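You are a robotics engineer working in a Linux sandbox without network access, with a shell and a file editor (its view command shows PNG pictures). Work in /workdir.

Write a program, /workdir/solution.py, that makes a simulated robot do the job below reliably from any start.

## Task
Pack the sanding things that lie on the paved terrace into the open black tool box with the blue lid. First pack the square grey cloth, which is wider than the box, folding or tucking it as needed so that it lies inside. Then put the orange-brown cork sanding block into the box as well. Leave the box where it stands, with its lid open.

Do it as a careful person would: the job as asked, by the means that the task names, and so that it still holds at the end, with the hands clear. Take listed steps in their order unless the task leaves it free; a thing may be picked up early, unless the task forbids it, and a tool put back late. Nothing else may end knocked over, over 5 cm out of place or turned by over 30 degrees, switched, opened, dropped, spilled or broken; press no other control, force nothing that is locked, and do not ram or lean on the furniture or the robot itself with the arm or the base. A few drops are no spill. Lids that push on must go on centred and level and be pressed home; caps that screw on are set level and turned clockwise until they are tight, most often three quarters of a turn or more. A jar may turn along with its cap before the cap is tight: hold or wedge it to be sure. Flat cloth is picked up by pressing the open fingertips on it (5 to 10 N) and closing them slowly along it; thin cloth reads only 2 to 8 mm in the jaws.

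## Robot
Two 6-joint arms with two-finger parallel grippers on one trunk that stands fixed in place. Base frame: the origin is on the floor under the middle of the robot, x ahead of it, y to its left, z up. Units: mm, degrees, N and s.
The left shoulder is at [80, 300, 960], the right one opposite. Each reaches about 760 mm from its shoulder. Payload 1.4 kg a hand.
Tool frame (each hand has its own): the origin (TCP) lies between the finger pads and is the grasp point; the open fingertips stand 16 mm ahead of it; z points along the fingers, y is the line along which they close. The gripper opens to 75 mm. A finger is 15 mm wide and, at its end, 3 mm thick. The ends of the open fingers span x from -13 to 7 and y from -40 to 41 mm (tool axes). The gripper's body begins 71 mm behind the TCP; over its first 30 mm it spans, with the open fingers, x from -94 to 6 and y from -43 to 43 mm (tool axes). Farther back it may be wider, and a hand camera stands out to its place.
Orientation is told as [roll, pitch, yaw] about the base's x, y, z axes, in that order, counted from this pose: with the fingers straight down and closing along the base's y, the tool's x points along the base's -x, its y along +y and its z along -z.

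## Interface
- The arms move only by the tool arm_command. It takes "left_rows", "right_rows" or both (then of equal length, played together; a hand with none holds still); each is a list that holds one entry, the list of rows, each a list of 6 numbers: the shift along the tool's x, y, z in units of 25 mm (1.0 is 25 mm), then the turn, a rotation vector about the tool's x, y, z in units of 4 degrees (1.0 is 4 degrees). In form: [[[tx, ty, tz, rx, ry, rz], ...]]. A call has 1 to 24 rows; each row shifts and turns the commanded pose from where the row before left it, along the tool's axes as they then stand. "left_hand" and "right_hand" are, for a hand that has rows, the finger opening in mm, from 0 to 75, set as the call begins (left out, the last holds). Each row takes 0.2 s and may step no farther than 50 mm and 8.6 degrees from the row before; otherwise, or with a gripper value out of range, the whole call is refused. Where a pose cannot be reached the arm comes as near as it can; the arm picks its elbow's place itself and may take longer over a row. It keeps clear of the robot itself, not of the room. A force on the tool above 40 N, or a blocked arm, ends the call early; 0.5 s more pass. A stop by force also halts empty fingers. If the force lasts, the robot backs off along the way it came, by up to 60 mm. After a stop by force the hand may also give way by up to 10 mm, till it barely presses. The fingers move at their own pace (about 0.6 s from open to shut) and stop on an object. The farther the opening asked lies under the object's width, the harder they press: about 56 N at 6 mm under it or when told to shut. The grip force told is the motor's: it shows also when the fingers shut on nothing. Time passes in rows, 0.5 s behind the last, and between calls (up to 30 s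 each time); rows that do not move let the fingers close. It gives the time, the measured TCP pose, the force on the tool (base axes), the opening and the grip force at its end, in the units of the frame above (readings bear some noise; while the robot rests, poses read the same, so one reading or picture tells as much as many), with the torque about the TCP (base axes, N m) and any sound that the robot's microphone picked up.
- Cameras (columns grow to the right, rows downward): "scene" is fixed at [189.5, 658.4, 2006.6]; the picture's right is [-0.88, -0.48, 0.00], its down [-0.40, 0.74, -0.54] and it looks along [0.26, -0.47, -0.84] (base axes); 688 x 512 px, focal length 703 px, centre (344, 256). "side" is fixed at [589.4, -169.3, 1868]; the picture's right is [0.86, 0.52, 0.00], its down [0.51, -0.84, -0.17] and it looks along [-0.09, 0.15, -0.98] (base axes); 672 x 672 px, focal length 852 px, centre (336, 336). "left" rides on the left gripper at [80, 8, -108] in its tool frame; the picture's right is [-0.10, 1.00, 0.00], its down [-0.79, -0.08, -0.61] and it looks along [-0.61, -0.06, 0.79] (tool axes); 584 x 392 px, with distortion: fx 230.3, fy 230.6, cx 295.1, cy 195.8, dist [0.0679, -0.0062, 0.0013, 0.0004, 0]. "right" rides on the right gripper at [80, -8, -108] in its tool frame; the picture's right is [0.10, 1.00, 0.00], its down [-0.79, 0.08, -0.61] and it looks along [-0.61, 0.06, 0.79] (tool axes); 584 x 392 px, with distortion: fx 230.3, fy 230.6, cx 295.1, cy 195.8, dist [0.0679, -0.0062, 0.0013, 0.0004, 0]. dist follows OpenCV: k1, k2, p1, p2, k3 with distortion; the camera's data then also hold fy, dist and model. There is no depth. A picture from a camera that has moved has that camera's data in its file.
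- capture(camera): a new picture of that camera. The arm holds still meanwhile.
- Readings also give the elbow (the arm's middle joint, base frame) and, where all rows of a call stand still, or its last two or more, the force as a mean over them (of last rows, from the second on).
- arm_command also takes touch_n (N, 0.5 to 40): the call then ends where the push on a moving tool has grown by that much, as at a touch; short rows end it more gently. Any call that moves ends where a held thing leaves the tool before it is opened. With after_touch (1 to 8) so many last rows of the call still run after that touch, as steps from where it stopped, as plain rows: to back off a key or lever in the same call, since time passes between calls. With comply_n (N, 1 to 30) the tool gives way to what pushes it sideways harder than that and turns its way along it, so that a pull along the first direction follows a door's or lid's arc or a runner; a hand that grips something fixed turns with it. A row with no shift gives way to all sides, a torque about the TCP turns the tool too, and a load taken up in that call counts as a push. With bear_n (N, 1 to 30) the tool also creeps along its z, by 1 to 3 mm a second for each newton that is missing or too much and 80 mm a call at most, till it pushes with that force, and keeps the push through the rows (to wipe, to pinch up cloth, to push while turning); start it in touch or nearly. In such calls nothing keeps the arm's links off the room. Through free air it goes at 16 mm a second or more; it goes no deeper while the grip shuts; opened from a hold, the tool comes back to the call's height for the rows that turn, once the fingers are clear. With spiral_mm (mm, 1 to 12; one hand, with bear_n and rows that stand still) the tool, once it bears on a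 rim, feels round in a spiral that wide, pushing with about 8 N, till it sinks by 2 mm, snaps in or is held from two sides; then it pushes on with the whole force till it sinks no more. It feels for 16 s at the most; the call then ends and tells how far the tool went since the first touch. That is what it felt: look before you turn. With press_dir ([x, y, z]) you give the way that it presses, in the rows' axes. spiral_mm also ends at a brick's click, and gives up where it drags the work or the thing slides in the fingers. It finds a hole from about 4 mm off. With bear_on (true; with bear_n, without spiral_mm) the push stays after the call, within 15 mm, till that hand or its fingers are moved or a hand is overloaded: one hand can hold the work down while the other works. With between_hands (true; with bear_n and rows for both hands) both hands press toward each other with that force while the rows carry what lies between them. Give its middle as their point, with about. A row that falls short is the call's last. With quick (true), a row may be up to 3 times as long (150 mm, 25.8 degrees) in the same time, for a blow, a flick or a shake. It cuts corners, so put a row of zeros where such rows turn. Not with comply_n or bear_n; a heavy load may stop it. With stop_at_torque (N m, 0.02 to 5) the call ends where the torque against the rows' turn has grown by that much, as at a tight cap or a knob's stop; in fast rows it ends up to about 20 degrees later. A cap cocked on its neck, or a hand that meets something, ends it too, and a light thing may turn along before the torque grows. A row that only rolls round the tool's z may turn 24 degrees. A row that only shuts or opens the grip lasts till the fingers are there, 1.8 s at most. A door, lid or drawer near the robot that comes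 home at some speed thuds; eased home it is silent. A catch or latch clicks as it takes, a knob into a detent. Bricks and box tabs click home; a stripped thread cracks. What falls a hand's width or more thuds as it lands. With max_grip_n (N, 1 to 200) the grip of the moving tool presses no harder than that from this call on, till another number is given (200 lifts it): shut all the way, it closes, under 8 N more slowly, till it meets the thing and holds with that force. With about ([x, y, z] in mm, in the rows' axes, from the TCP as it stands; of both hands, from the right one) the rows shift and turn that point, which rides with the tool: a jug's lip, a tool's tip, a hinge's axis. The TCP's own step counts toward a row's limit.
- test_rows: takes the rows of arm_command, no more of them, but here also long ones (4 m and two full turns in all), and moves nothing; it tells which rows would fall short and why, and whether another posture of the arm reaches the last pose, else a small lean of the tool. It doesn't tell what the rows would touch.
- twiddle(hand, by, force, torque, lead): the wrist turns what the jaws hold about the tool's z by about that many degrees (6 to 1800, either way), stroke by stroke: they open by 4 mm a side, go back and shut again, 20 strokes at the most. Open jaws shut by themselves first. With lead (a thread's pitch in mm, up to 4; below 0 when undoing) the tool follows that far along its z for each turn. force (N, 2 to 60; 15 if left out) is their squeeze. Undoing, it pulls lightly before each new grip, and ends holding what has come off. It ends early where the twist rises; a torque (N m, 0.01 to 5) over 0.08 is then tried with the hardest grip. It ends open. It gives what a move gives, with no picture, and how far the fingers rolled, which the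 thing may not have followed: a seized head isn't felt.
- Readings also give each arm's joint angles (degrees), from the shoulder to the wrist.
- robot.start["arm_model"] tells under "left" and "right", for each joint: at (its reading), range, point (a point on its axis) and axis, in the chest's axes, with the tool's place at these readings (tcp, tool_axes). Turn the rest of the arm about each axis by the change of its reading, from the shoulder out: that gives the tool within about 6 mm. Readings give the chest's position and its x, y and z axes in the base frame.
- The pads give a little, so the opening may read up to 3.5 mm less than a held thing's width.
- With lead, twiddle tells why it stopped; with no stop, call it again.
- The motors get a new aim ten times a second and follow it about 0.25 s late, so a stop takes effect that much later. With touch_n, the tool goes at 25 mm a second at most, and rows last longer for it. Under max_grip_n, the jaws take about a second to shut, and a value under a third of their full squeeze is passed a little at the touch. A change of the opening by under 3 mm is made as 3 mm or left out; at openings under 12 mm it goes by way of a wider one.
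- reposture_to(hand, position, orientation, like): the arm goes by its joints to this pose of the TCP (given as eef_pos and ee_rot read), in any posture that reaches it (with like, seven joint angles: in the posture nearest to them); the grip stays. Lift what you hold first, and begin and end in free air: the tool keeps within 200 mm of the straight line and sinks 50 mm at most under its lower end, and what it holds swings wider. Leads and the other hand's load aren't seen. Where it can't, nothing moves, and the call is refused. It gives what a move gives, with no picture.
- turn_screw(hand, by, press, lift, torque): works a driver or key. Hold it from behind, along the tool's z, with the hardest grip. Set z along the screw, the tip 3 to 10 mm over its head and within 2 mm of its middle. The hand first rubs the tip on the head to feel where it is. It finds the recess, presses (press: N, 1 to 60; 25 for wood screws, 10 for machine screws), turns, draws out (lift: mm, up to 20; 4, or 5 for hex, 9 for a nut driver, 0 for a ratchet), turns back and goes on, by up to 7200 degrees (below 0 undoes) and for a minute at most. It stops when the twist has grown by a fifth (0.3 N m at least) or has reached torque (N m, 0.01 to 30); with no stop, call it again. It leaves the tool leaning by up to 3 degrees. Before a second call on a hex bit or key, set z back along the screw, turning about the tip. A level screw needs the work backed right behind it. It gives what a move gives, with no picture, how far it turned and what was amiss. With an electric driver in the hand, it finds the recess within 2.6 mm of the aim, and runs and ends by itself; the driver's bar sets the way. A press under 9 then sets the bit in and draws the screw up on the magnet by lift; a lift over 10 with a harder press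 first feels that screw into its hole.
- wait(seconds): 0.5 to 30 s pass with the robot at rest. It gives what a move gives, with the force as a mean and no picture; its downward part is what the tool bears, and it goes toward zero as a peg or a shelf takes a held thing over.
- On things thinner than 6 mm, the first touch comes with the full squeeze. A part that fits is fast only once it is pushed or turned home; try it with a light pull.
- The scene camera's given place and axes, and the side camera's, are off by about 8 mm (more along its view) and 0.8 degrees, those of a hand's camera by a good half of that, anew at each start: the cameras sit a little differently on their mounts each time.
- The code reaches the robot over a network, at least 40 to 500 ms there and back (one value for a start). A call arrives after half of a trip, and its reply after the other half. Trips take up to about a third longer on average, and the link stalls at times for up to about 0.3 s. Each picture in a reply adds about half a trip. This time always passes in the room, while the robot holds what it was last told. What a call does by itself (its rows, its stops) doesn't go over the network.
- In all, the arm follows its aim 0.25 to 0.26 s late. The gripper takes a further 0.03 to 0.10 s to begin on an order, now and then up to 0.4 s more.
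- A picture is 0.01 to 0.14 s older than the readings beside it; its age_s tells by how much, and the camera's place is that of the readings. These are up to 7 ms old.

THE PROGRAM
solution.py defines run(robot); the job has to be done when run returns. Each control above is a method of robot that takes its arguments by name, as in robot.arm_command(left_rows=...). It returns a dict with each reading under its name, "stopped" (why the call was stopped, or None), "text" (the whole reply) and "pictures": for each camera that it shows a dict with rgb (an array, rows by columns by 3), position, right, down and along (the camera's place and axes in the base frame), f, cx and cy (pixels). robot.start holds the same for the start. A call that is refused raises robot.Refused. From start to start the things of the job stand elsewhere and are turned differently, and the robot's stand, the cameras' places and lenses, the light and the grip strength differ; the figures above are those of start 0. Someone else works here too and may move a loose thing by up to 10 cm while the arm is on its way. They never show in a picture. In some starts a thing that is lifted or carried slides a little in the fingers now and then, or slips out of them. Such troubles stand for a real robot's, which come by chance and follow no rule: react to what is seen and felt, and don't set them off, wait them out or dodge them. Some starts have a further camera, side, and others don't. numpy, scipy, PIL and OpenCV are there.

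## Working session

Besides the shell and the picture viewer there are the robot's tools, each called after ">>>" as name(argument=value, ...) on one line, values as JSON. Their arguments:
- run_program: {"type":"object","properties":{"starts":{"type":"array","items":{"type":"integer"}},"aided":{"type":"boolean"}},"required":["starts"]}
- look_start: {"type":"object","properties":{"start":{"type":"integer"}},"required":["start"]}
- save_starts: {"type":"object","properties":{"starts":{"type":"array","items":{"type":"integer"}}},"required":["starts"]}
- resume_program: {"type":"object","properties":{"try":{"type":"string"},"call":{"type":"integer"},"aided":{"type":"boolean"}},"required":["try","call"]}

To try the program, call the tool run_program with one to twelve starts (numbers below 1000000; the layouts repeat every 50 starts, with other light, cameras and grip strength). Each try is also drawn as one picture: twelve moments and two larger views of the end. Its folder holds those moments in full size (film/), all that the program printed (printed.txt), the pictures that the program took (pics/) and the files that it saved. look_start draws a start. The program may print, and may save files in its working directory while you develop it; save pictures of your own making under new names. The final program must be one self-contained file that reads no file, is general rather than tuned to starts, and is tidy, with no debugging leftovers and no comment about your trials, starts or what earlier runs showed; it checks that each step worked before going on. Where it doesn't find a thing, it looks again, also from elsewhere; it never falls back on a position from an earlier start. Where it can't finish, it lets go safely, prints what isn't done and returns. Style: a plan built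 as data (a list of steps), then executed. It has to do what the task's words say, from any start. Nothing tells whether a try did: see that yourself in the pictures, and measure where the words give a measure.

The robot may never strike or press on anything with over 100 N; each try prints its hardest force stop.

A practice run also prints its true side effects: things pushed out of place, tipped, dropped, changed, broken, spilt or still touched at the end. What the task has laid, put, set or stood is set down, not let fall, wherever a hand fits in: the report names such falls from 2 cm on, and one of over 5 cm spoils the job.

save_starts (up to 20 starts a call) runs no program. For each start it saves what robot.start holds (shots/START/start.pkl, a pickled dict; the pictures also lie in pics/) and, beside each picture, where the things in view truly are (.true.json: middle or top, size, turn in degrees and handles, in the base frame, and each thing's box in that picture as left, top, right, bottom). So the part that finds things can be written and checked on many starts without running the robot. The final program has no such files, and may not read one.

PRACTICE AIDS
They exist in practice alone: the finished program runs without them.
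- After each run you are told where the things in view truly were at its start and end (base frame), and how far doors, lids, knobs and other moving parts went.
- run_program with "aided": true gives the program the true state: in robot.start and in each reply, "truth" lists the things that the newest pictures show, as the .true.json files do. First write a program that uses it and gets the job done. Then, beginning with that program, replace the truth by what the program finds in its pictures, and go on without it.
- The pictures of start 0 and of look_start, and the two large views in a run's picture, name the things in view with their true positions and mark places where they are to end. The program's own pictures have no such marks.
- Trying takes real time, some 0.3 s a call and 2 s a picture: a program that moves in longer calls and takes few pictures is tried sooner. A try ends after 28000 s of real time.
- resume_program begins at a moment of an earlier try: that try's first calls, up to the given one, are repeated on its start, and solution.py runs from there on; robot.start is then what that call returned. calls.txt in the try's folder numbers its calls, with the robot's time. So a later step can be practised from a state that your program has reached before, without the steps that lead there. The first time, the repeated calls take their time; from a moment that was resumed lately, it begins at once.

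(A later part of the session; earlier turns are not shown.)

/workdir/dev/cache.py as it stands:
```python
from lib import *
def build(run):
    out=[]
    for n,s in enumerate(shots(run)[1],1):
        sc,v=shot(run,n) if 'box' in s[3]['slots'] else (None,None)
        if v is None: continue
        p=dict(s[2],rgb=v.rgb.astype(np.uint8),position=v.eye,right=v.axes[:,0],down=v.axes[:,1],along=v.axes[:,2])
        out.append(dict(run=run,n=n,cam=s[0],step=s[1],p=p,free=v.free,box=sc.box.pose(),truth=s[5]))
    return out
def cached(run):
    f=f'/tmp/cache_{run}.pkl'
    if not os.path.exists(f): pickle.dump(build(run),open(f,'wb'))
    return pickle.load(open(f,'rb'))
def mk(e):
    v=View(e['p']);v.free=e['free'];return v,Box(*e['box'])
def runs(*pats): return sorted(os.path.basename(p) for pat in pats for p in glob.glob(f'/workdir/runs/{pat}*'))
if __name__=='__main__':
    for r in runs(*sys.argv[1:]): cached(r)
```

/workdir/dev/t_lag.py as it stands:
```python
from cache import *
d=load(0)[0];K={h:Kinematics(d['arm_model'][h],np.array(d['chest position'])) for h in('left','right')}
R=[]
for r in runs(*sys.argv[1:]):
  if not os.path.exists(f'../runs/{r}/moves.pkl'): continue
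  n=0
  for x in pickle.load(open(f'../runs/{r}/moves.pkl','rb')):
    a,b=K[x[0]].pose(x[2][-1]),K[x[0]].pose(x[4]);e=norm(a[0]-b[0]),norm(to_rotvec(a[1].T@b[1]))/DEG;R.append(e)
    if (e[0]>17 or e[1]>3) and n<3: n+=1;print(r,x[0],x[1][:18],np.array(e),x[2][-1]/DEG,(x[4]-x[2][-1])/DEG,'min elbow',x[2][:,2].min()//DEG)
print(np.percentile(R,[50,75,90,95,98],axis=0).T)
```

```bash
cd /workdir && cat src/c_pictures.py src/d_looks.py src/e_cloth.py
```

```text
# ---------------------------------------------------------------- pictures

def ramp(value, zero, one):
    return np.clip((value - zero) / (one - zero), 0, 1)


def blur(image, sigma):
    return cv2.GaussianBlur(np.asarray(image, np.float32), (0, 0), sigma)


def grow(mask, pixels):
    disc = cv2.getStructuringElement(cv2.MORPH_ELLIPSE, (2 * pixels + 1,) * 2)
    return cv2.dilate(mask.astype(np.uint8), disc) > 0


def sample(image, pixels):
    """The image's values at these pixels; 0 outside it."""
    grid = pixels.reshape(-1, pixels.shape[-2], 2).astype(np.float32)
    values = cv2.remap(np.asarray(image, np.float32), grid, None, cv2.INTER_LINEAR)
    return values.reshape(pixels.shape[:-1] + image.shape[2:])


def patches(mask, least):
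    """The mask's connected parts of at least that many pixels, largest first."""
    labels, _ = ndimage.label(mask)
    sizes = np.bincount(labels.ravel())
    return [labels == i for i in np.argsort(-sizes) if i and sizes[i] >= least]


class Solid:
    """A convex shape, for its outline in a picture and for what it hides."""

    def __init__(self, corners, spacing=8.0):
        hull = ConvexHull(corners)
        self.corners = corners[hull.vertices]
        self.faces = np.unique(hull.equations.round(4), axis=0)
        marks = []
        for i, triangle in enumerate(hull.simplices):
            for k, j in enumerate(hull.neighbors[i]):
                sides = hull.equations[[i, j], :3]
                if j < i or sides[0] @ sides[1] > 0.9999:
                    continue
                a, b = corners[np.delete(triangle, k)]
                count = int(norm(b - a) / spacing + 0.5)
                marks += [[a + (b - a) * (n + 0.5) / count, (b - a) / norm(b - a), *sides]
                          for n in range(count)]
        self.marks = np.array(marks)

    def outline(self, eye):
        """Points on the outline seen from the eye, and the way outward from each."""
        point, along, one, other = np.moveaxis(self.marks, 1, 0)
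        on = ((eye - point) * one).sum(1) * ((eye - point) * other).sum(1) < 0
        out = np.cross(along, eye - point)
        out *= (np.sign((out * (one + other)).sum(1)) / norm(out))[:, None]
        return point[on], out[on]

    def hides(self, eye, points):
        start = eye @ self.faces[:, :3].T + self.faces[:, 3]
        rate = (points - eye) @ self.faces[:, :3].T + 1e-9
        enter = np.where(rate < 0, -start / rate, 0).max(-1)
        leave = np.where(rate > 0, -start / rate, 1).min(-1)
        return np.maximum(enter, 0) < np.minimum(leave, 0.99)


TUB_SHAPE = Solid(np.vstack([rounded_rectangle(*(TUB[:2] - 4.5), 11, 2),
                             rounded_rectangle(*TUB[:2], 11, TUB[2])]))
LID_SHAPE = Solid((np.vstack([rounded_rectangle(*(LID[:2] - inset), 16 - inset, HINGE[2] + z)
                              for inset, z in ((0, 2), (2.5, LID[2] - 13), (6, LID[2] - 4),
                                               (15, LID[2]))])
                   - HINGE) @ Box.LID_TURN.T + HINGE)


class View:
    """One picture with its camera; free marks the pixels that the robot does not cover."""

    def __init__(self, picture):
        self.rgb = np.asarray(picture["rgb"], np.float32)
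        self.eye = np.array(picture["position"], float)
        self.axes = np.array([picture[k] for k in ("right", "down", "along")], float).T
        self.focal = np.array([picture["f"], picture.get("fy", picture["f"])])
        self.centre = np.array([picture["cx"], picture["cy"]]) - 0.5
        self.distortion = np.array(picture.get("dist", np.zeros(5)), float)
        self.free = np.ones(self.rgb.shape[:2], bool)
        pixels = np.dstack(np.indices(self.free.shape)[::-1])
        flat = cv2.undistortPoints((pixels.reshape(-1, 1, 2) - self.centre) / self.focal, np.eye(3),
                                   self.distortion)
        self.straight = np.float32(flat * self.focal + self.centre).reshape(pixels.shape)
        self.shade = np.log(self.rgb.mean(2) + 8)
        red, green, blue = np.moveaxis(np.log(blur(self.rgb, 0.7) + 8), 2, 0)
        self.tint = np.dstack([red - blue, green - (red + blue) / 2])
        grey = norm(self.tint * [1, 3]) < 0.35
        black = grey & (self.shade < np.percentile(self.shade[grey], 25))
        cast = np.median(self.tint[black], 0)
        bleach = np.interp(np.exp(red) - 8, [160, 225, 246, 255], [1, 0.9, 0.8, 0.66])
        self.orange = self.tint[..., 0] / bleach - 0.75 * cast[0]
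        self.tint -= cast
        self.blueness = ramp(-self.tint[..., 0], 0.1, 0.55)
        self.blue = grow(~grow(self.blueness < 0.4, 6), 6)
        self.corkness = ramp(self.orange, 0.33, 0.48) * (abs(self.tint[..., 1] - 0.08) < 0.1)
        self.dark = self.shade < np.percentile(self.shade, 75) - 0.3

    def lens(self, local):
        """Pixels of points given in the camera's own axes."""
        ahead = np.maximum(local[..., 2], 1e-3 + norm(local[..., :2]) / 2.2)
        x, y = local[..., 0] / ahead, local[..., 1] / ahead
        k1, k2, p1, p2, k3 = self.distortion
        r = x * x + y * y
        gain = 1 + r * (k1 + r * (k2 + r * k3))
        return self.centre + self.focal * np.stack(
            [x * gain + 2 * p1 * x * y + p2 * (r + 2 * x * x),
             y * gain + 2 * p2 * x * y + p1 * (r + 2 * y * y)], -1)

    def project(self, points):
        return self.lens((points - self.eye) @ self.axes)

    def on_level(self, pixel, z):
        """Where the ray through this pixel meets that height."""
        straight = sample(self.straight, np.array([pixel]))[0]
        ray = self.axes @ np.r_[(straight - self.centre) / self.focal, 1]
        return self.eye + ray * (z - self.eye[2]) / min(ray[2], -1e-3)

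    def paint(self, corners):
        """The pixels that a convex shape covers."""
        local, near = (corners - self.eye) @ self.axes, 8.0
        front, back = local[local[:, 2] > near], local[local[:, 2] <= near, None]
        cuts = back + (front - back) * (near - back[..., 2:]) / (front - back)[..., 2:]
        local, mask = np.vstack([front, *cuts]), np.zeros(self.free.shape, np.uint8)
        if len(local):
            pixels = self.centre + self.focal * local[:, :2] / local[:, 2:]
            cv2.fillConvexPoly(mask, cv2.convexHull(np.int32(np.round(pixels * 8))), 1, shift=3)
        if self.distortion.any():
            mask = cv2.remap(mask, self.straight, None, cv2.INTER_NEAREST)
        return mask > 0

    def blank_balls(self, centres, radii):
        mask = self.free.astype(np.uint8)
        sizes = radii * self.focal[0] / norm(centres - self.eye)
        for (u, v), size in zip(self.project(centres), sizes):
            cv2.circle(mask, (int(u), int(v)), int(size), 0, -1)
        self.free = mask > 0

    def moved(self, fix):
        """The same picture with the camera shifted and turned (a rotation vector)."""
        view = copy.copy(self)
        view.eye, view.axes = self.eye + fix[:3], from_rotvec(fix[3:]) @ self.axes
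        return view

    def into(self, origin, axes):
        """The same picture with the camera given in another frame."""
        view = copy.copy(self)
        view.eye, view.axes = (self.eye - origin) @ axes, axes.T @ self.axes
        return view

    def out_of(self, origin, axes):
        return self.into(-origin @ axes, axes.T)

    def seen_by(self, thing):
        return self.into(thing.origin, thing.axes)

    def find_edges(self, feature, points, outward, reach, least):
        """Where the feature falls off near these outline points: point, pixel, normal."""
        pixel = self.project(points)
        across = np.cross(outward, points - self.eye)
        tangent = self.project(points + across / norm(across)[:, None]) - pixel
        normal = tangent[:, ::-1] * [1, -1] / (norm(tangent)[:, None] + 1e-9)
        normal *= np.sign(((self.project(points + outward) - pixel) * normal).sum(1))[:, None]
        if not len(points):
            return points, pixel, normal
        steps, rows = np.arange(-reach - 3, reach + 3.1, 0.5), np.arange(len(points))
        line = pixel[:, None] + steps[:, None] * normal[:, None]

        def slope(image, sigma):
            return ndimage.gaussian_filter1d(sample(image, line), sigma, 1, 1, mode="nearest")

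        usable = ndimage.minimum_filter1d(sample(self.free, line), 9, mode="constant") > 0.99
        fall = -5 * slope(feature, 2.0) * usable * usable[:, [len(steps) // 2]]
        best = np.argmax(fall * np.exp(-0.5 * (steps / reach) ** 2), 1)
        good = fall[rows, best] > least
        change = norm(slope(self.rgb, 1.4))
        best = np.argmax((change * (abs(steps - steps[best, None]) <= 2))[:, 1:-1], 1) + 1
        before, peak, after = (change[rows, best + k] for k in (-1, 0, 1))
        good &= (peak > before) & (peak > after)
        offset = steps[best] + 0.25 * (after - before) / (abs(2 * peak - before - after) + 1e-6)
        return points[good], (pixel + offset[:, None] * normal)[good], normal[good]


def edge_misfit(view, points, pixels, normals):
    return ((view.project(points) - pixels) * normals).sum(1)


# ---------------------------------------------------------------- rigid things in pictures

class Look:
    """How a rigid thing shows in a picture. Views are given in the thing's own frame."""

    reaches = (14, 9, 5, 3)                      # pixels within which edges are sought

    def first_guess(self, view, cover):
        return np.zeros(6)

    def register(self, view, cover):
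        """Corrects the camera's pose, known with this covariance, until the outline fits.

        Returns the correction and its covariance, or None where the outline isn't there.
        """
        fix, prior = self.first_guess(view, cover), np.linalg.inv(cover)
        for reach in self.reaches:
            edges = self.edges(view.moved(fix), reach)
            for _ in range(4):
                misfit = edge_misfit(view.moved(fix), *edges)
                slopes = np.array([edge_misfit(view.moved(fix + step), *edges) - misfit
                                   for step in 1e-4 * np.eye(6)]) / 1e-4
                weighted = slopes / (reach ** 2 + 9 * misfit ** 2)
                weight = prior + weighted @ slopes.T
                fix = fix - np.linalg.solve(weight, weighted @ misfit + prior @ fix)
        if (abs(misfit) < 1.5).sum() < max(30, 0.6 * len(misfit)) or fix @ prior @ fix > 60:
            return None
        return fix, np.linalg.inv(weight)

    def fit(self, view, thing):
        """Shifts and turns a level thing until it fits: by areas, then by edges."""
        pose = thing.pose()
        simplex = pose + np.vstack([np.zeros(3), np.diag([20, 20, 0.12])])
        pose = minimize(lambda p: -self.match(view.seen_by(thing.at(p))), pose,
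                        method="Nelder-Mead", options={"initial_simplex": simplex, "maxfev": 70}).x
        for reach in (8, 4):
            edges = self.edges(view.seen_by(thing.at(pose)), reach)
            if len(edges[0]) > 20:
                pose = least_squares(lambda p: edge_misfit(view.seen_by(thing.at(p)), *edges), pose,
                                     loss="cauchy", f_scale=reach / 3, x_scale=[1, 1, 0.005]).x
        return thing.at(pose)


class FingerLook(Look):
    """The dark tips of the open fingers."""

    tips = [Solid(finger_pieces(OPEN, side)[0], 2.5) for side in (-1, 1)]

    def edges(self, view, reach):
        points, outward = (np.vstack(part) for part in
                           zip(*(tip.outline(view.eye) for tip in self.tips)))
        keep = points[:, 2] > -13
        return view.find_edges(-view.shade, points[keep], outward[keep], reach, 0.15)


class BoxLook(Look):
    """The blue lid and the black tub."""

    reaches = (30, 20, 12, 7, 4, 3)

    def edges(self, view, reach):
        found = []
        for shape, other, feature in ((LID_SHAPE, TUB_SHAPE, view.blueness),
                                      (TUB_SHAPE, LID_SHAPE, -view.shade)):
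            points, outward = shape.outline(view.eye)
            beyond = view.eye + 3 * (points + 6 * outward - view.eye)
            keep = ~other.hides(view.eye, beyond if shape is TUB_SHAPE else points)
            keep &= points[:, 2] > 10
            found.append(view.find_edges(feature, points[keep], outward[keep], reach, 0.2))
        return [np.concatenate(part) for part in zip(*found)]

    def match(self, view):
        """How well blue and black lie where they should, up to 1."""
        lid = view.paint(LID_SHAPE.corners)
        tub = view.paint(TUB_SHAPE.corners) & ~lid & view.free
        wrong = ((lid & ~view.blue & view.free).sum() + (view.blue & ~lid).sum()
                 + 0.5 * (tub & ~view.dark).sum())
        right = (lid & view.blue).sum() + 0.1 * (tub & view.dark).sum()
        return right / (right + wrong + 1)

    def first_guess(self, view, cover):
        if np.trace(cover[3:, 3:]) < (2 * DEG) ** 2:
            return np.zeros(6)
        simplex = np.vstack([np.zeros(3), 0.08 * np.eye(3)])
        swing = minimize(lambda w: -self.match(view.moved(np.r_[0, 0, 0, w])), simplex[0],
                         method="Nelder-Mead", options={"initial_simplex": simplex, "maxfev": 60}).x
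        return np.r_[0, 0, 0, swing]

    def find(self, view, known=None):
        """The box as this camera, given in the base frame, sees it; or None."""
        if known and self.match(view.seen_by(known)) > 0.75:
            return self.fit(view, known)
        guesses, lid_middle = [], LID_SHAPE.corners.mean(0)
        for patch in patches(view.blue, 1500)[:2]:
            seen = view.on_level(ndimage.center_of_mass(patch)[::-1], TERRACE + lid_middle[2])
            ring = [Box(*(seen - turn(2, yaw) @ lid_middle)[:2], yaw)
                    for yaw in np.arange(0, 360, 8) * DEG]
            scores = np.array([self.match(view.seen_by(box)) for box in ring])
            peaks = scores >= ndimage.maximum_filter1d(scores, 5, mode="wrap")
            guesses += [self.fit(view, ring[i]) for i in np.argsort(-scores * peaks)[:3]]
        return best_of(guesses, lambda box: self.match(view.seen_by(box)), 0.5)


class BlockLook(Look):
    """The cork block, lying so that it has these half sizes."""

    def __init__(self, half):
        self.half = half
        self.shape = Solid(np.vstack([rounded_rectangle(*half[:2], 3, z)
                                      for z in (0, 2 * half[2])]), 3.0)

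    def edges(self, view, reach):
        return view.find_edges(view.corkness, *self.shape.outline(view.eye), reach, 0.25)

    def match(self, view):
        """How well the cork colour fills the outline and ends there, up to 1."""
        inner = view.paint(self.shape.corners) & view.free
        around = view.paint(block_corners(self.half, 16)) & view.free & ~inner
        return view.corkness[inner].sum() / (inner.sum() + view.corkness[around].sum() + 30)


FINGER_LOOK, BOX_LOOK = FingerLook(), BoxLook()
BLOCK_LOOKS = [BlockLook(BLOCK[order]) for order in ([0, 1, 2], [0, 2, 1], [1, 2, 0])]


class Block(Placed):
    def __init__(self, x, y, yaw, z, look):
        super().__init__(x, y, yaw, z)
        self.look, self.half = look, look.half


def best_of(candidates, score, least):
    best = max(candidates, key=score, default=None)
    return best if best and score(best) > least else None


def behind_box(view, box, within=False):
    """The view without what the box hides of the terrace, or of its own inside."""
    own, view = view.seen_by(box), copy.copy(view)
    shown = own.paint(rounded_rectangle(*TUB[:2], 11, TUB[2])) if within else ~own.paint(
        TUB_SHAPE.corners)
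    view.free = view.free & shown & ~own.paint(LID_SHAPE.corners)
    return view


def block_in_box(view, box):
    cork = (blur(view.corkness, 1.0) > 0.6) & behind_box(view, box, within=True).free
    return cork.sum() * (norm(view.eye - box.origin) / view.focal[0]) ** 2 > 800


def find_block(view, box):
    """The block as this camera sees it, on the terrace or in the box; or None."""
    rated = []
    speckle = abs(view.shade - blur(view.shade, 2))
    for patch in patches(blur(view.corkness, 1.5) > 0.75, 150):
        pixel = ndimage.center_of_mass(patch)[::-1]
        within = box.depth_within(view.on_level(pixel, TERRACE + TUB[2])) > 0
        level = TERRACE + TUB_FLOOR * within
        if (not in_workspace(view.on_level(pixel, level)) or np.median(speckle[patch]) < 0.02
                or not 0.44 < np.median(view.orange[patch]) < 0.74):
            continue
        shown = behind_box(view, box, within)
        for look, odds in zip(BLOCK_LOOKS, (0, -0.12, -0.12)):
            x, y, _ = view.on_level(pixel, level + look.half[2])
            ring = [Block(x, y, yaw, level, look) for yaw in np.arange(0, 180, 15) * DEG]
            guess = best_of(ring, lambda block: look.match(shown.seen_by(block)), 0.2)
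            if guess:
                block = look.fit(shown, guess)
                rated.append((look.match(shown.seen_by(block)) + odds, block))
    best = best_of(rated, lambda entry: entry[0], 0.55)


# ---------------------------------------------------------------- the cloth in pictures

CELL = 4.0
CELLS = xyz(*np.meshgrid(np.arange(200, 960, CELL), np.arange(-900, 900, CELL)), TERRACE + 5)
BOX_CELLS = xyz(*np.meshgrid(np.arange(-192, 193, CELL), np.arange(-96, 97, CELL)), 35)
RIM_CORNERS = (TUB + [[-13, -13, -6], [-3, -3, 2], [9, 9, -6]])[:, None] * xyz(
    [1, -1, -1, 1, 1], [1, 1, -1, -1, 1], 1)
RIM_CELLS = between(RIM_CORNERS[:, :4], RIM_CORNERS[:, 1:], 40)[:, :, 1:-2].reshape(3, -1, 3)

# Where to pinch the cloth, how far beside that would do, and the way across the rim if it's on it.
Cloth = namedtuple("Cloth", "spot leeway across", defaults=[np.zeros(3)])


def lightness(view):
    """The shade of each pixel against that of the lit paving."""
    return view.shade - np.percentile(view.shade[view.free], 85)


def cloth_colour(view):
    """How much each pixel has the cloth's cool, light grey, from 0 to 1."""
    warmth, green = np.moveaxis(blur(view.tint, 1.5), 2, 0)
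    light = lightness(view)
    warmth = warmth - np.median(warmth[view.free & (light > -0.12)]) / 2
    return (ramp(warmth, -0.04, -0.07) * ramp(warmth, -0.22, -0.18) * ramp(abs(green), 0.04, 0.025)
            * ramp(light, -1.3, -1.0))


def mosaic(views, cells, shown, feature):
    """A map over the cells of feature(view, pixels), averaged over the views that show them."""
    total, weights = 0, 1e-6
    for view in views:
        pixels, rays = view.project(cells), view.eye - cells
        weight = sample(shown(view), pixels) * rays[..., 2] * 400 / norm(rays) ** 2
        if weight.sum() > 20:
            total, weights = total + weight * feature(view, pixels), weights + weight
    return total / weights * np.ones(cells.shape[:2])


def on_terrace(views, box, cells, feature):
    return mosaic(views, cells, lambda view: ~grow(~behind_box(view, box).free, 3), feature)


def flat_cloth_scores(views, box):
    """For each of the CELLS, how well a smooth grey square lies around it, up to 1."""

    def smooth_grey(view, pixels):
        shade = sample(blur(view.shade, 0.9), pixels)
        rough = blur(abs(blur(shade, 0.6) - blur(shade, 1.6)), 1.3)
        return sample(cloth_colour(view), pixels) * (0.6 + 1.4 * ramp(rough, 0.014, 0.007)) - 0.8

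    evidence = on_terrace(views, box, CELLS, smooth_grey)
    around = xyz(*np.meshgrid(*[np.arange(-56, 57) * CELL] * 2), 0)
    scores = []
    for yaw in np.arange(0, 90, 10) * DEG:
        beyond = abs(around @ turn(2, yaw)).max(-1) - CLOTH_SIDE / 2
        square = (beyond < -8) - 1.0 * ((beyond > 0) & (beyond < 25))
        scores.append(cv2.filter2D(evidence, -1, square / (square > 0).sum(),
                                   borderType=cv2.BORDER_CONSTANT))
    return np.max(scores, 0) * in_workspace(CELLS) / 1.56


def heap_scores(views, box):
    """For each of the CELLS, how well a creased grey heap lies around it, up to about 1."""

    def creased_grey(view, pixels):
        colour, shade = sample(cloth_colour(view), pixels), sample(blur(view.shade, 1.5), pixels)
        within = ~grow(~grow(colour * sample(view.free, pixels) > 0.5, 2), 5)
        creases = ramp(abs(blur(shade, 1) - blur(shade, 2)), 0.015, 0.04) * within
        return 1.8 * blur(creases, 10) * ramp(blur(colour, 10), 0.35, 0.6)

    return on_terrace(views, box, CELLS + 20 * UP, creased_grey) * in_workspace(CELLS)


def best_cell(scores, cells=CELLS):
    return cells[scores == scores.max()][0]


def cloth_on_rim(views, box):
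    """The cloth where its colour shows on the rim and on both sides of it; or None."""

    def beside_lid(view):
        return view.free & ~view.seen_by(box).paint(LID_SHAPE.corners)

    cells = box.to_base(RIM_CELLS)
    draped = mosaic(views, cells, beside_lid,
                    lambda view, pixels: sample(cloth_colour(view), pixels).min(0))[1]
    scores = ndimage.gaussian_filter1d(draped, 3, mode="wrap")
    cloth_on_rim.dbg = scores.max(), draped; print('rim', scores.max())  #DBG
    if scores.max() < 0.45:
        return None
    across = np.argmax(abs(best_cell(scores, RIM_CELLS[1]) / TUB)[:2])
    return Cloth(best_cell(scores, cells[1]) + 18 * UP, 1, box.axes[:, across])


def cloth_in_box(views, box):
    """Where something lighter and cooler than the tub lies in it; or None."""

    def inside(view):
        return ~grow(~behind_box(view, box, within=True).free, 6)

    def lighter_grey(view, pixels):
        tub, warmth, shade = inside(view), blur(view.tint[..., 0], 1.5), blur(view.shade, 1)
        return sample(ramp(warmth - np.percentile(warmth[tub], 60), -0.03, -0.06) * ~view.blue
                      * ramp(shade - np.percentile(shade[tub], 40), 0.15, 0.35), pixels)

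    cells = box.to_base(BOX_CELLS)
    scores = blur(mosaic(views, cells, inside, lighter_grey), 9)
    print('in box', box.to_own(best_cell(scores, cells)), scores.max())  #DBG
    return best_cell(scores, cells) if scores.max() > 0.25 else None


def cloth_hints(views, box):
    """The places where these views make the cloth likeliest, the likelier first."""
    maps = flat_cloth_scores(views, box), heap_scores(views, box) / 2
    return [best_cell(scores) for scores in sorted(maps, key=np.max, reverse=True)]


def cloth_on_terrace(view, box):
    """The cloth, spread or in a heap, as this close view shows it; or None."""
    flat, heap = flat_cloth_scores([view], box), heap_scores([view], box)
    print('cloth', best_cell(flat), flat.max(), best_cell(heap), heap.max())  #DBG
    if flat.max() > 0.4:
        return Cloth(best_cell(flat), 90)
    return Cloth(best_cell(heap) + 20 * UP, 30) if heap.max() > 0.4 else None
```

```bash
cd /workdir && for s in 8 109 118 123; do echo == $s; grep -n -E "TRUE sanding|Could not|^[0-9]+ #[0-9]+ block" runs/018_start$s/log.txt | head -24; done; cd dev; python t_lag.py 018 | tail -20
```

```text
== 8
3:0 #0       TRUE sanding block [ 549. -260.  815.  -51.] 
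37:175 #19 block [ 547.5 -261.1  129.6] [ 0.3  1.8  1.5 -0.1  0.2  0.2]
40:199 #20 block [ 551.9 -257.6  130.7] [0.3 1.1 2.8 0.  0.2 0.5]
41:202 #20       TRUE sanding block [ 642. -257.  815.  -48.] 
46:205 #21 block [ 647.8 -255.2  133.4] [ 0.   1.9  1.  -0.1  0.1  0.5]
47:205 #21 Could not grip the block: the sanding block has been moved
50:223 #25 block [ 642.5 -256.3  133.4] [ 0.7  2.5  1.  -0.2  0.2  0.2]
53:244 #26 block [ 643.7 -255.3  133.2] [1.2 0.6 0.6 0.  0.1 0.1]
58:250 #27 block [ 648.2 -256.7  132.8] [1.2 0.6 1.7 0.  0.1 0.1]
63:256 #28 block [ 647.9 -256.1  132.7] [ 0.3  0.   0.4 -0.   0.  -0.1]
64:259 #28       TRUE sanding block [ 649. -252.  815.  -48.] 
66:261 #28       TRUE sanding block [ 644. -256.  815.  -48.] 
68:265 #28       TRUE sanding block [ 647. -257.  975.  -26.] 
69:265 #28       TRUE sanding block [ 648. -257.  977.  -26.] 
73:276 #31       TRUE sanding block [ 593. -118. 1012.   56.] 
74:279 #31       TRUE sanding block [ 574.  -64. 1020.   90.] 
78:286 #32       TRUE sanding block [568. -75. 881.  82.] 
81:289 #32       TRUE sanding block [567. -75. 879.  82.] 
82:292 #32       TRUE sanding block [580. -83. 835.  84.] 
87:297 #33       TRUE sanding block [580. -80. 819.  84.] 
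== 109
3:0 #0       TRUE sanding block [ 573. -358.  815.  -53.] 
39:196 #19 block [ 573.6 -360.7  127.3] [ 0.9  2.2  1.6 -0.2  0.2  0.2]
42:221 #20 block [ 572.8 -359.8  126.8] [ 4.1  3.4  2.3 -0.   0.2  0.9]
43:225 #20       TRUE sanding block [ 545. -299.  815.  -53.] 
46:225 #21 block [ 544.8 -301.8  126.9] [ 3.4  2.1  2.4 -0.1  0.1  0.3]
47:225 #21 Could not grip the block: the sanding block has been moved
50:242 #25 block [ 547.  -299.8  126.8] [ 0.5  1.2  1.  -0.1  0.1 -0. ]
53:264 #26 block [ 544.3 -301.6  127.1] [0.5 0.4 0.4 0.  0.1 0.1]
56:268 #27 block [ 547.5 -304.7  127. ] [ 1.5  0.   1.3 -0.   0.2 -0. ]
59:271 #28 block [ 547.4 -304.9  126.9] [ 1.2 -0.   1.1 -0.   0.2 -0.1]
63:281 #28       TRUE sanding block [ 554. -302.  984.  -40.] 
67:292 #31       TRUE sanding block [ 602. -157. 1004.   41.] 
68:296 #31       TRUE sanding block [ 599.  -71. 1032.   96.] 
72:300 #32       TRUE sanding block [ 597.  -70. 1022.   95.] 
73:305 #32       TRUE sanding block [593. -77. 876.  84.] 
75:306 #32       TRUE sanding block [599. -74. 900.  85.] 
77:308 #32       TRUE sanding block [593. -75. 872.  84.] 
78:310 #32       TRUE sanding block [590. -83. 835.  85.] 
83:316 #33       TRUE sanding block [589. -79. 819.  85.] 
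== 118
3:0 #0       TRUE sanding block [ 621. -289.  815. -168.] 
35:136 #19 block [ 623.3 -291.5   12.2] [-1.3  1.9  1.  -0.1 -0.1 -0.2]
38:154 #20 block [ 622.2 -288.2   13.5] [-3.8 -2.4  1.9 -0.1 -0.1  0.7]
39:158 #20       TRUE sanding block [ 550. -319.  815. -168.] 
42:158 #21 block [ 551.6 -317.5   13.1] [-3.2  0.9  2.3  0.1  0.1 -0.4]
43:158 #21 Could not grip the block: the sanding block has been moved
46:176 #25 block [ 551.  -320.9   12.8] [-1.   0.3  0.7 -0.  -0.1 -0. ]
49:200 #26 block [ 549.2 -318.3   13. ] [-0.4 -0.   0.8  0.   0.  -0.1]
53:205 #27 block [ 551.8 -316.9   13.1] [-0.8 -0.3  0.6  0.  -0.1  0.1]
56:207 #28 block [ 551.1 -317.3   13.1] [-1.4  0.   0.5  0.  -0.1 -0.1]
59:216 #28       TRUE sanding block [ 560. -316.  989.  176.] 
63:226 #31       TRUE sanding block [ 590. -113. 1028.   97.] 
64:228 #31       TRUE sanding block [ 591. -108. 1029.   96.] 
65:228 #31       TRUE sanding block [ 590. -109. 1027.   96.] 
69:231 #32       TRUE sanding block [ 592. -109. 1028.   96.] 
70:235 #32       TRUE sanding block [ 584. -109.  874.  101.] 
71:238 #32       TRUE sanding block [ 583. -109.  824.  102.] 
76:243 #33       TRUE sanding block [ 584. -108.  819.  103.] 
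== 123
3:0 #0       TRUE sanding block [ 438. -353.  815. -149.] 
34:139 #19 block [ 437.1 -356.2   30.6] [-0.4  1.   2.3  0.   0.  -0.2]
36:163 #19       TRUE sanding block [ 439. -355.  815. -150.] 
37:163 #19       TRUE sanding block [ 462. -407.  815. -145.] 
39:163 #20 block [ 461.  -407.7   35.6] [-1.2  2.2  1.9 -0.   0.  -0.6]
40:163 #20 Could not grip the block: the sanding block has been moved
41:167 #20       TRUE sanding block [ 471. -427.  815. -145.] 
44:179 #24 block [ 470.4 -431.2   35.3] [-0.6  0.8  0.9 -0.1 -0.   0. ]
47:201 #25 block [ 470.  -431.1   35.6] [-0.1  0.2  2.2 -0.   0.   0. ]
51:205 #26 block [ 469.6 -431.    35.5] [-0.   0.   0.3  0.   0.  -0. ]
54:208 #27 block [ 469.8 -430.2   35.4] [ 0.  -0.   0.3  0.   0.   0. ]
58:217 #27       TRUE sanding block [ 476. -433.  994. -151.] 
62:226 #30       TRUE sanding block [ 527. -126. 1028. -115.] 
66:230 #31       TRUE sanding block [ 521. -149. 1023. -122.] 
67:234 #31       TRUE sanding block [ 504. -153.  869. -115.] 
69:236 #31       TRUE sanding block [ 507. -153.  869. -115.] 
70:238 #31       TRUE sanding block [ 497. -157.  820. -107.] 
75:249 #32       TRUE sanding block [ 500. -157.  819. -108.] 
018_start8 left lower the cloth in [9.2 3. ] [  -0.8   29.1   45.1   41.   -77.9 -108.9] [0.2 0.3 0.2 0.9 0.8 1.5] min elbow 34.0
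018_start8 left lower the cloth in [9.4 3. ] [  -0.8   29.1   45.1   41.   -77.9 -108.9] [0.2 0.3 0.3 0.8 0.8 1.5] min elbow 45.0
[[ 4.7  6.8  9.  10.7 12.7]
 [ 0.8  1.1  1.5  1.8  2.2]]
```

```bash
cd /workdir && for d in runs/018_*; do echo $d $(grep -E " rim | in box " $d/log.txt | awk '{print $3, $NF}' | tr '\n' ' '); done
```

```text
runs/018_start106 rim 0.07 in 0.70 rim 0.01 in 0.76
runs/018_start109 rim 0.01 in 0.67 rim 0.01 in 0.62
runs/018_start110 rim 0.04 in 0.73 rim 0.00 in 0.72
runs/018_start114 rim 0.01 in 0.81 rim 0.00 in 0.83
runs/018_start116 rim 0.06 in 0.75 rim 0.00 in 0.76
runs/018_start118 rim 0.09 in 0.83 rim 0.06 in 0.85
runs/018_start120 rim 0.01 in 0.75 rim 0.00 in 0.73
runs/018_start121 rim 0.03 in 0.73 rim 0.00 in 0.73
runs/018_start122 rim 0.03 in 0.69 rim 0.05 in 0.72
runs/018_start123 rim 0.01 in 0.73 rim 0.03 in 0.77
runs/018_start30 rim 0.01 in 0.79 rim 0.02 in 0.81
runs/018_start8 rim 0.03 in 0.77 rim 0.01 in 0.74
```

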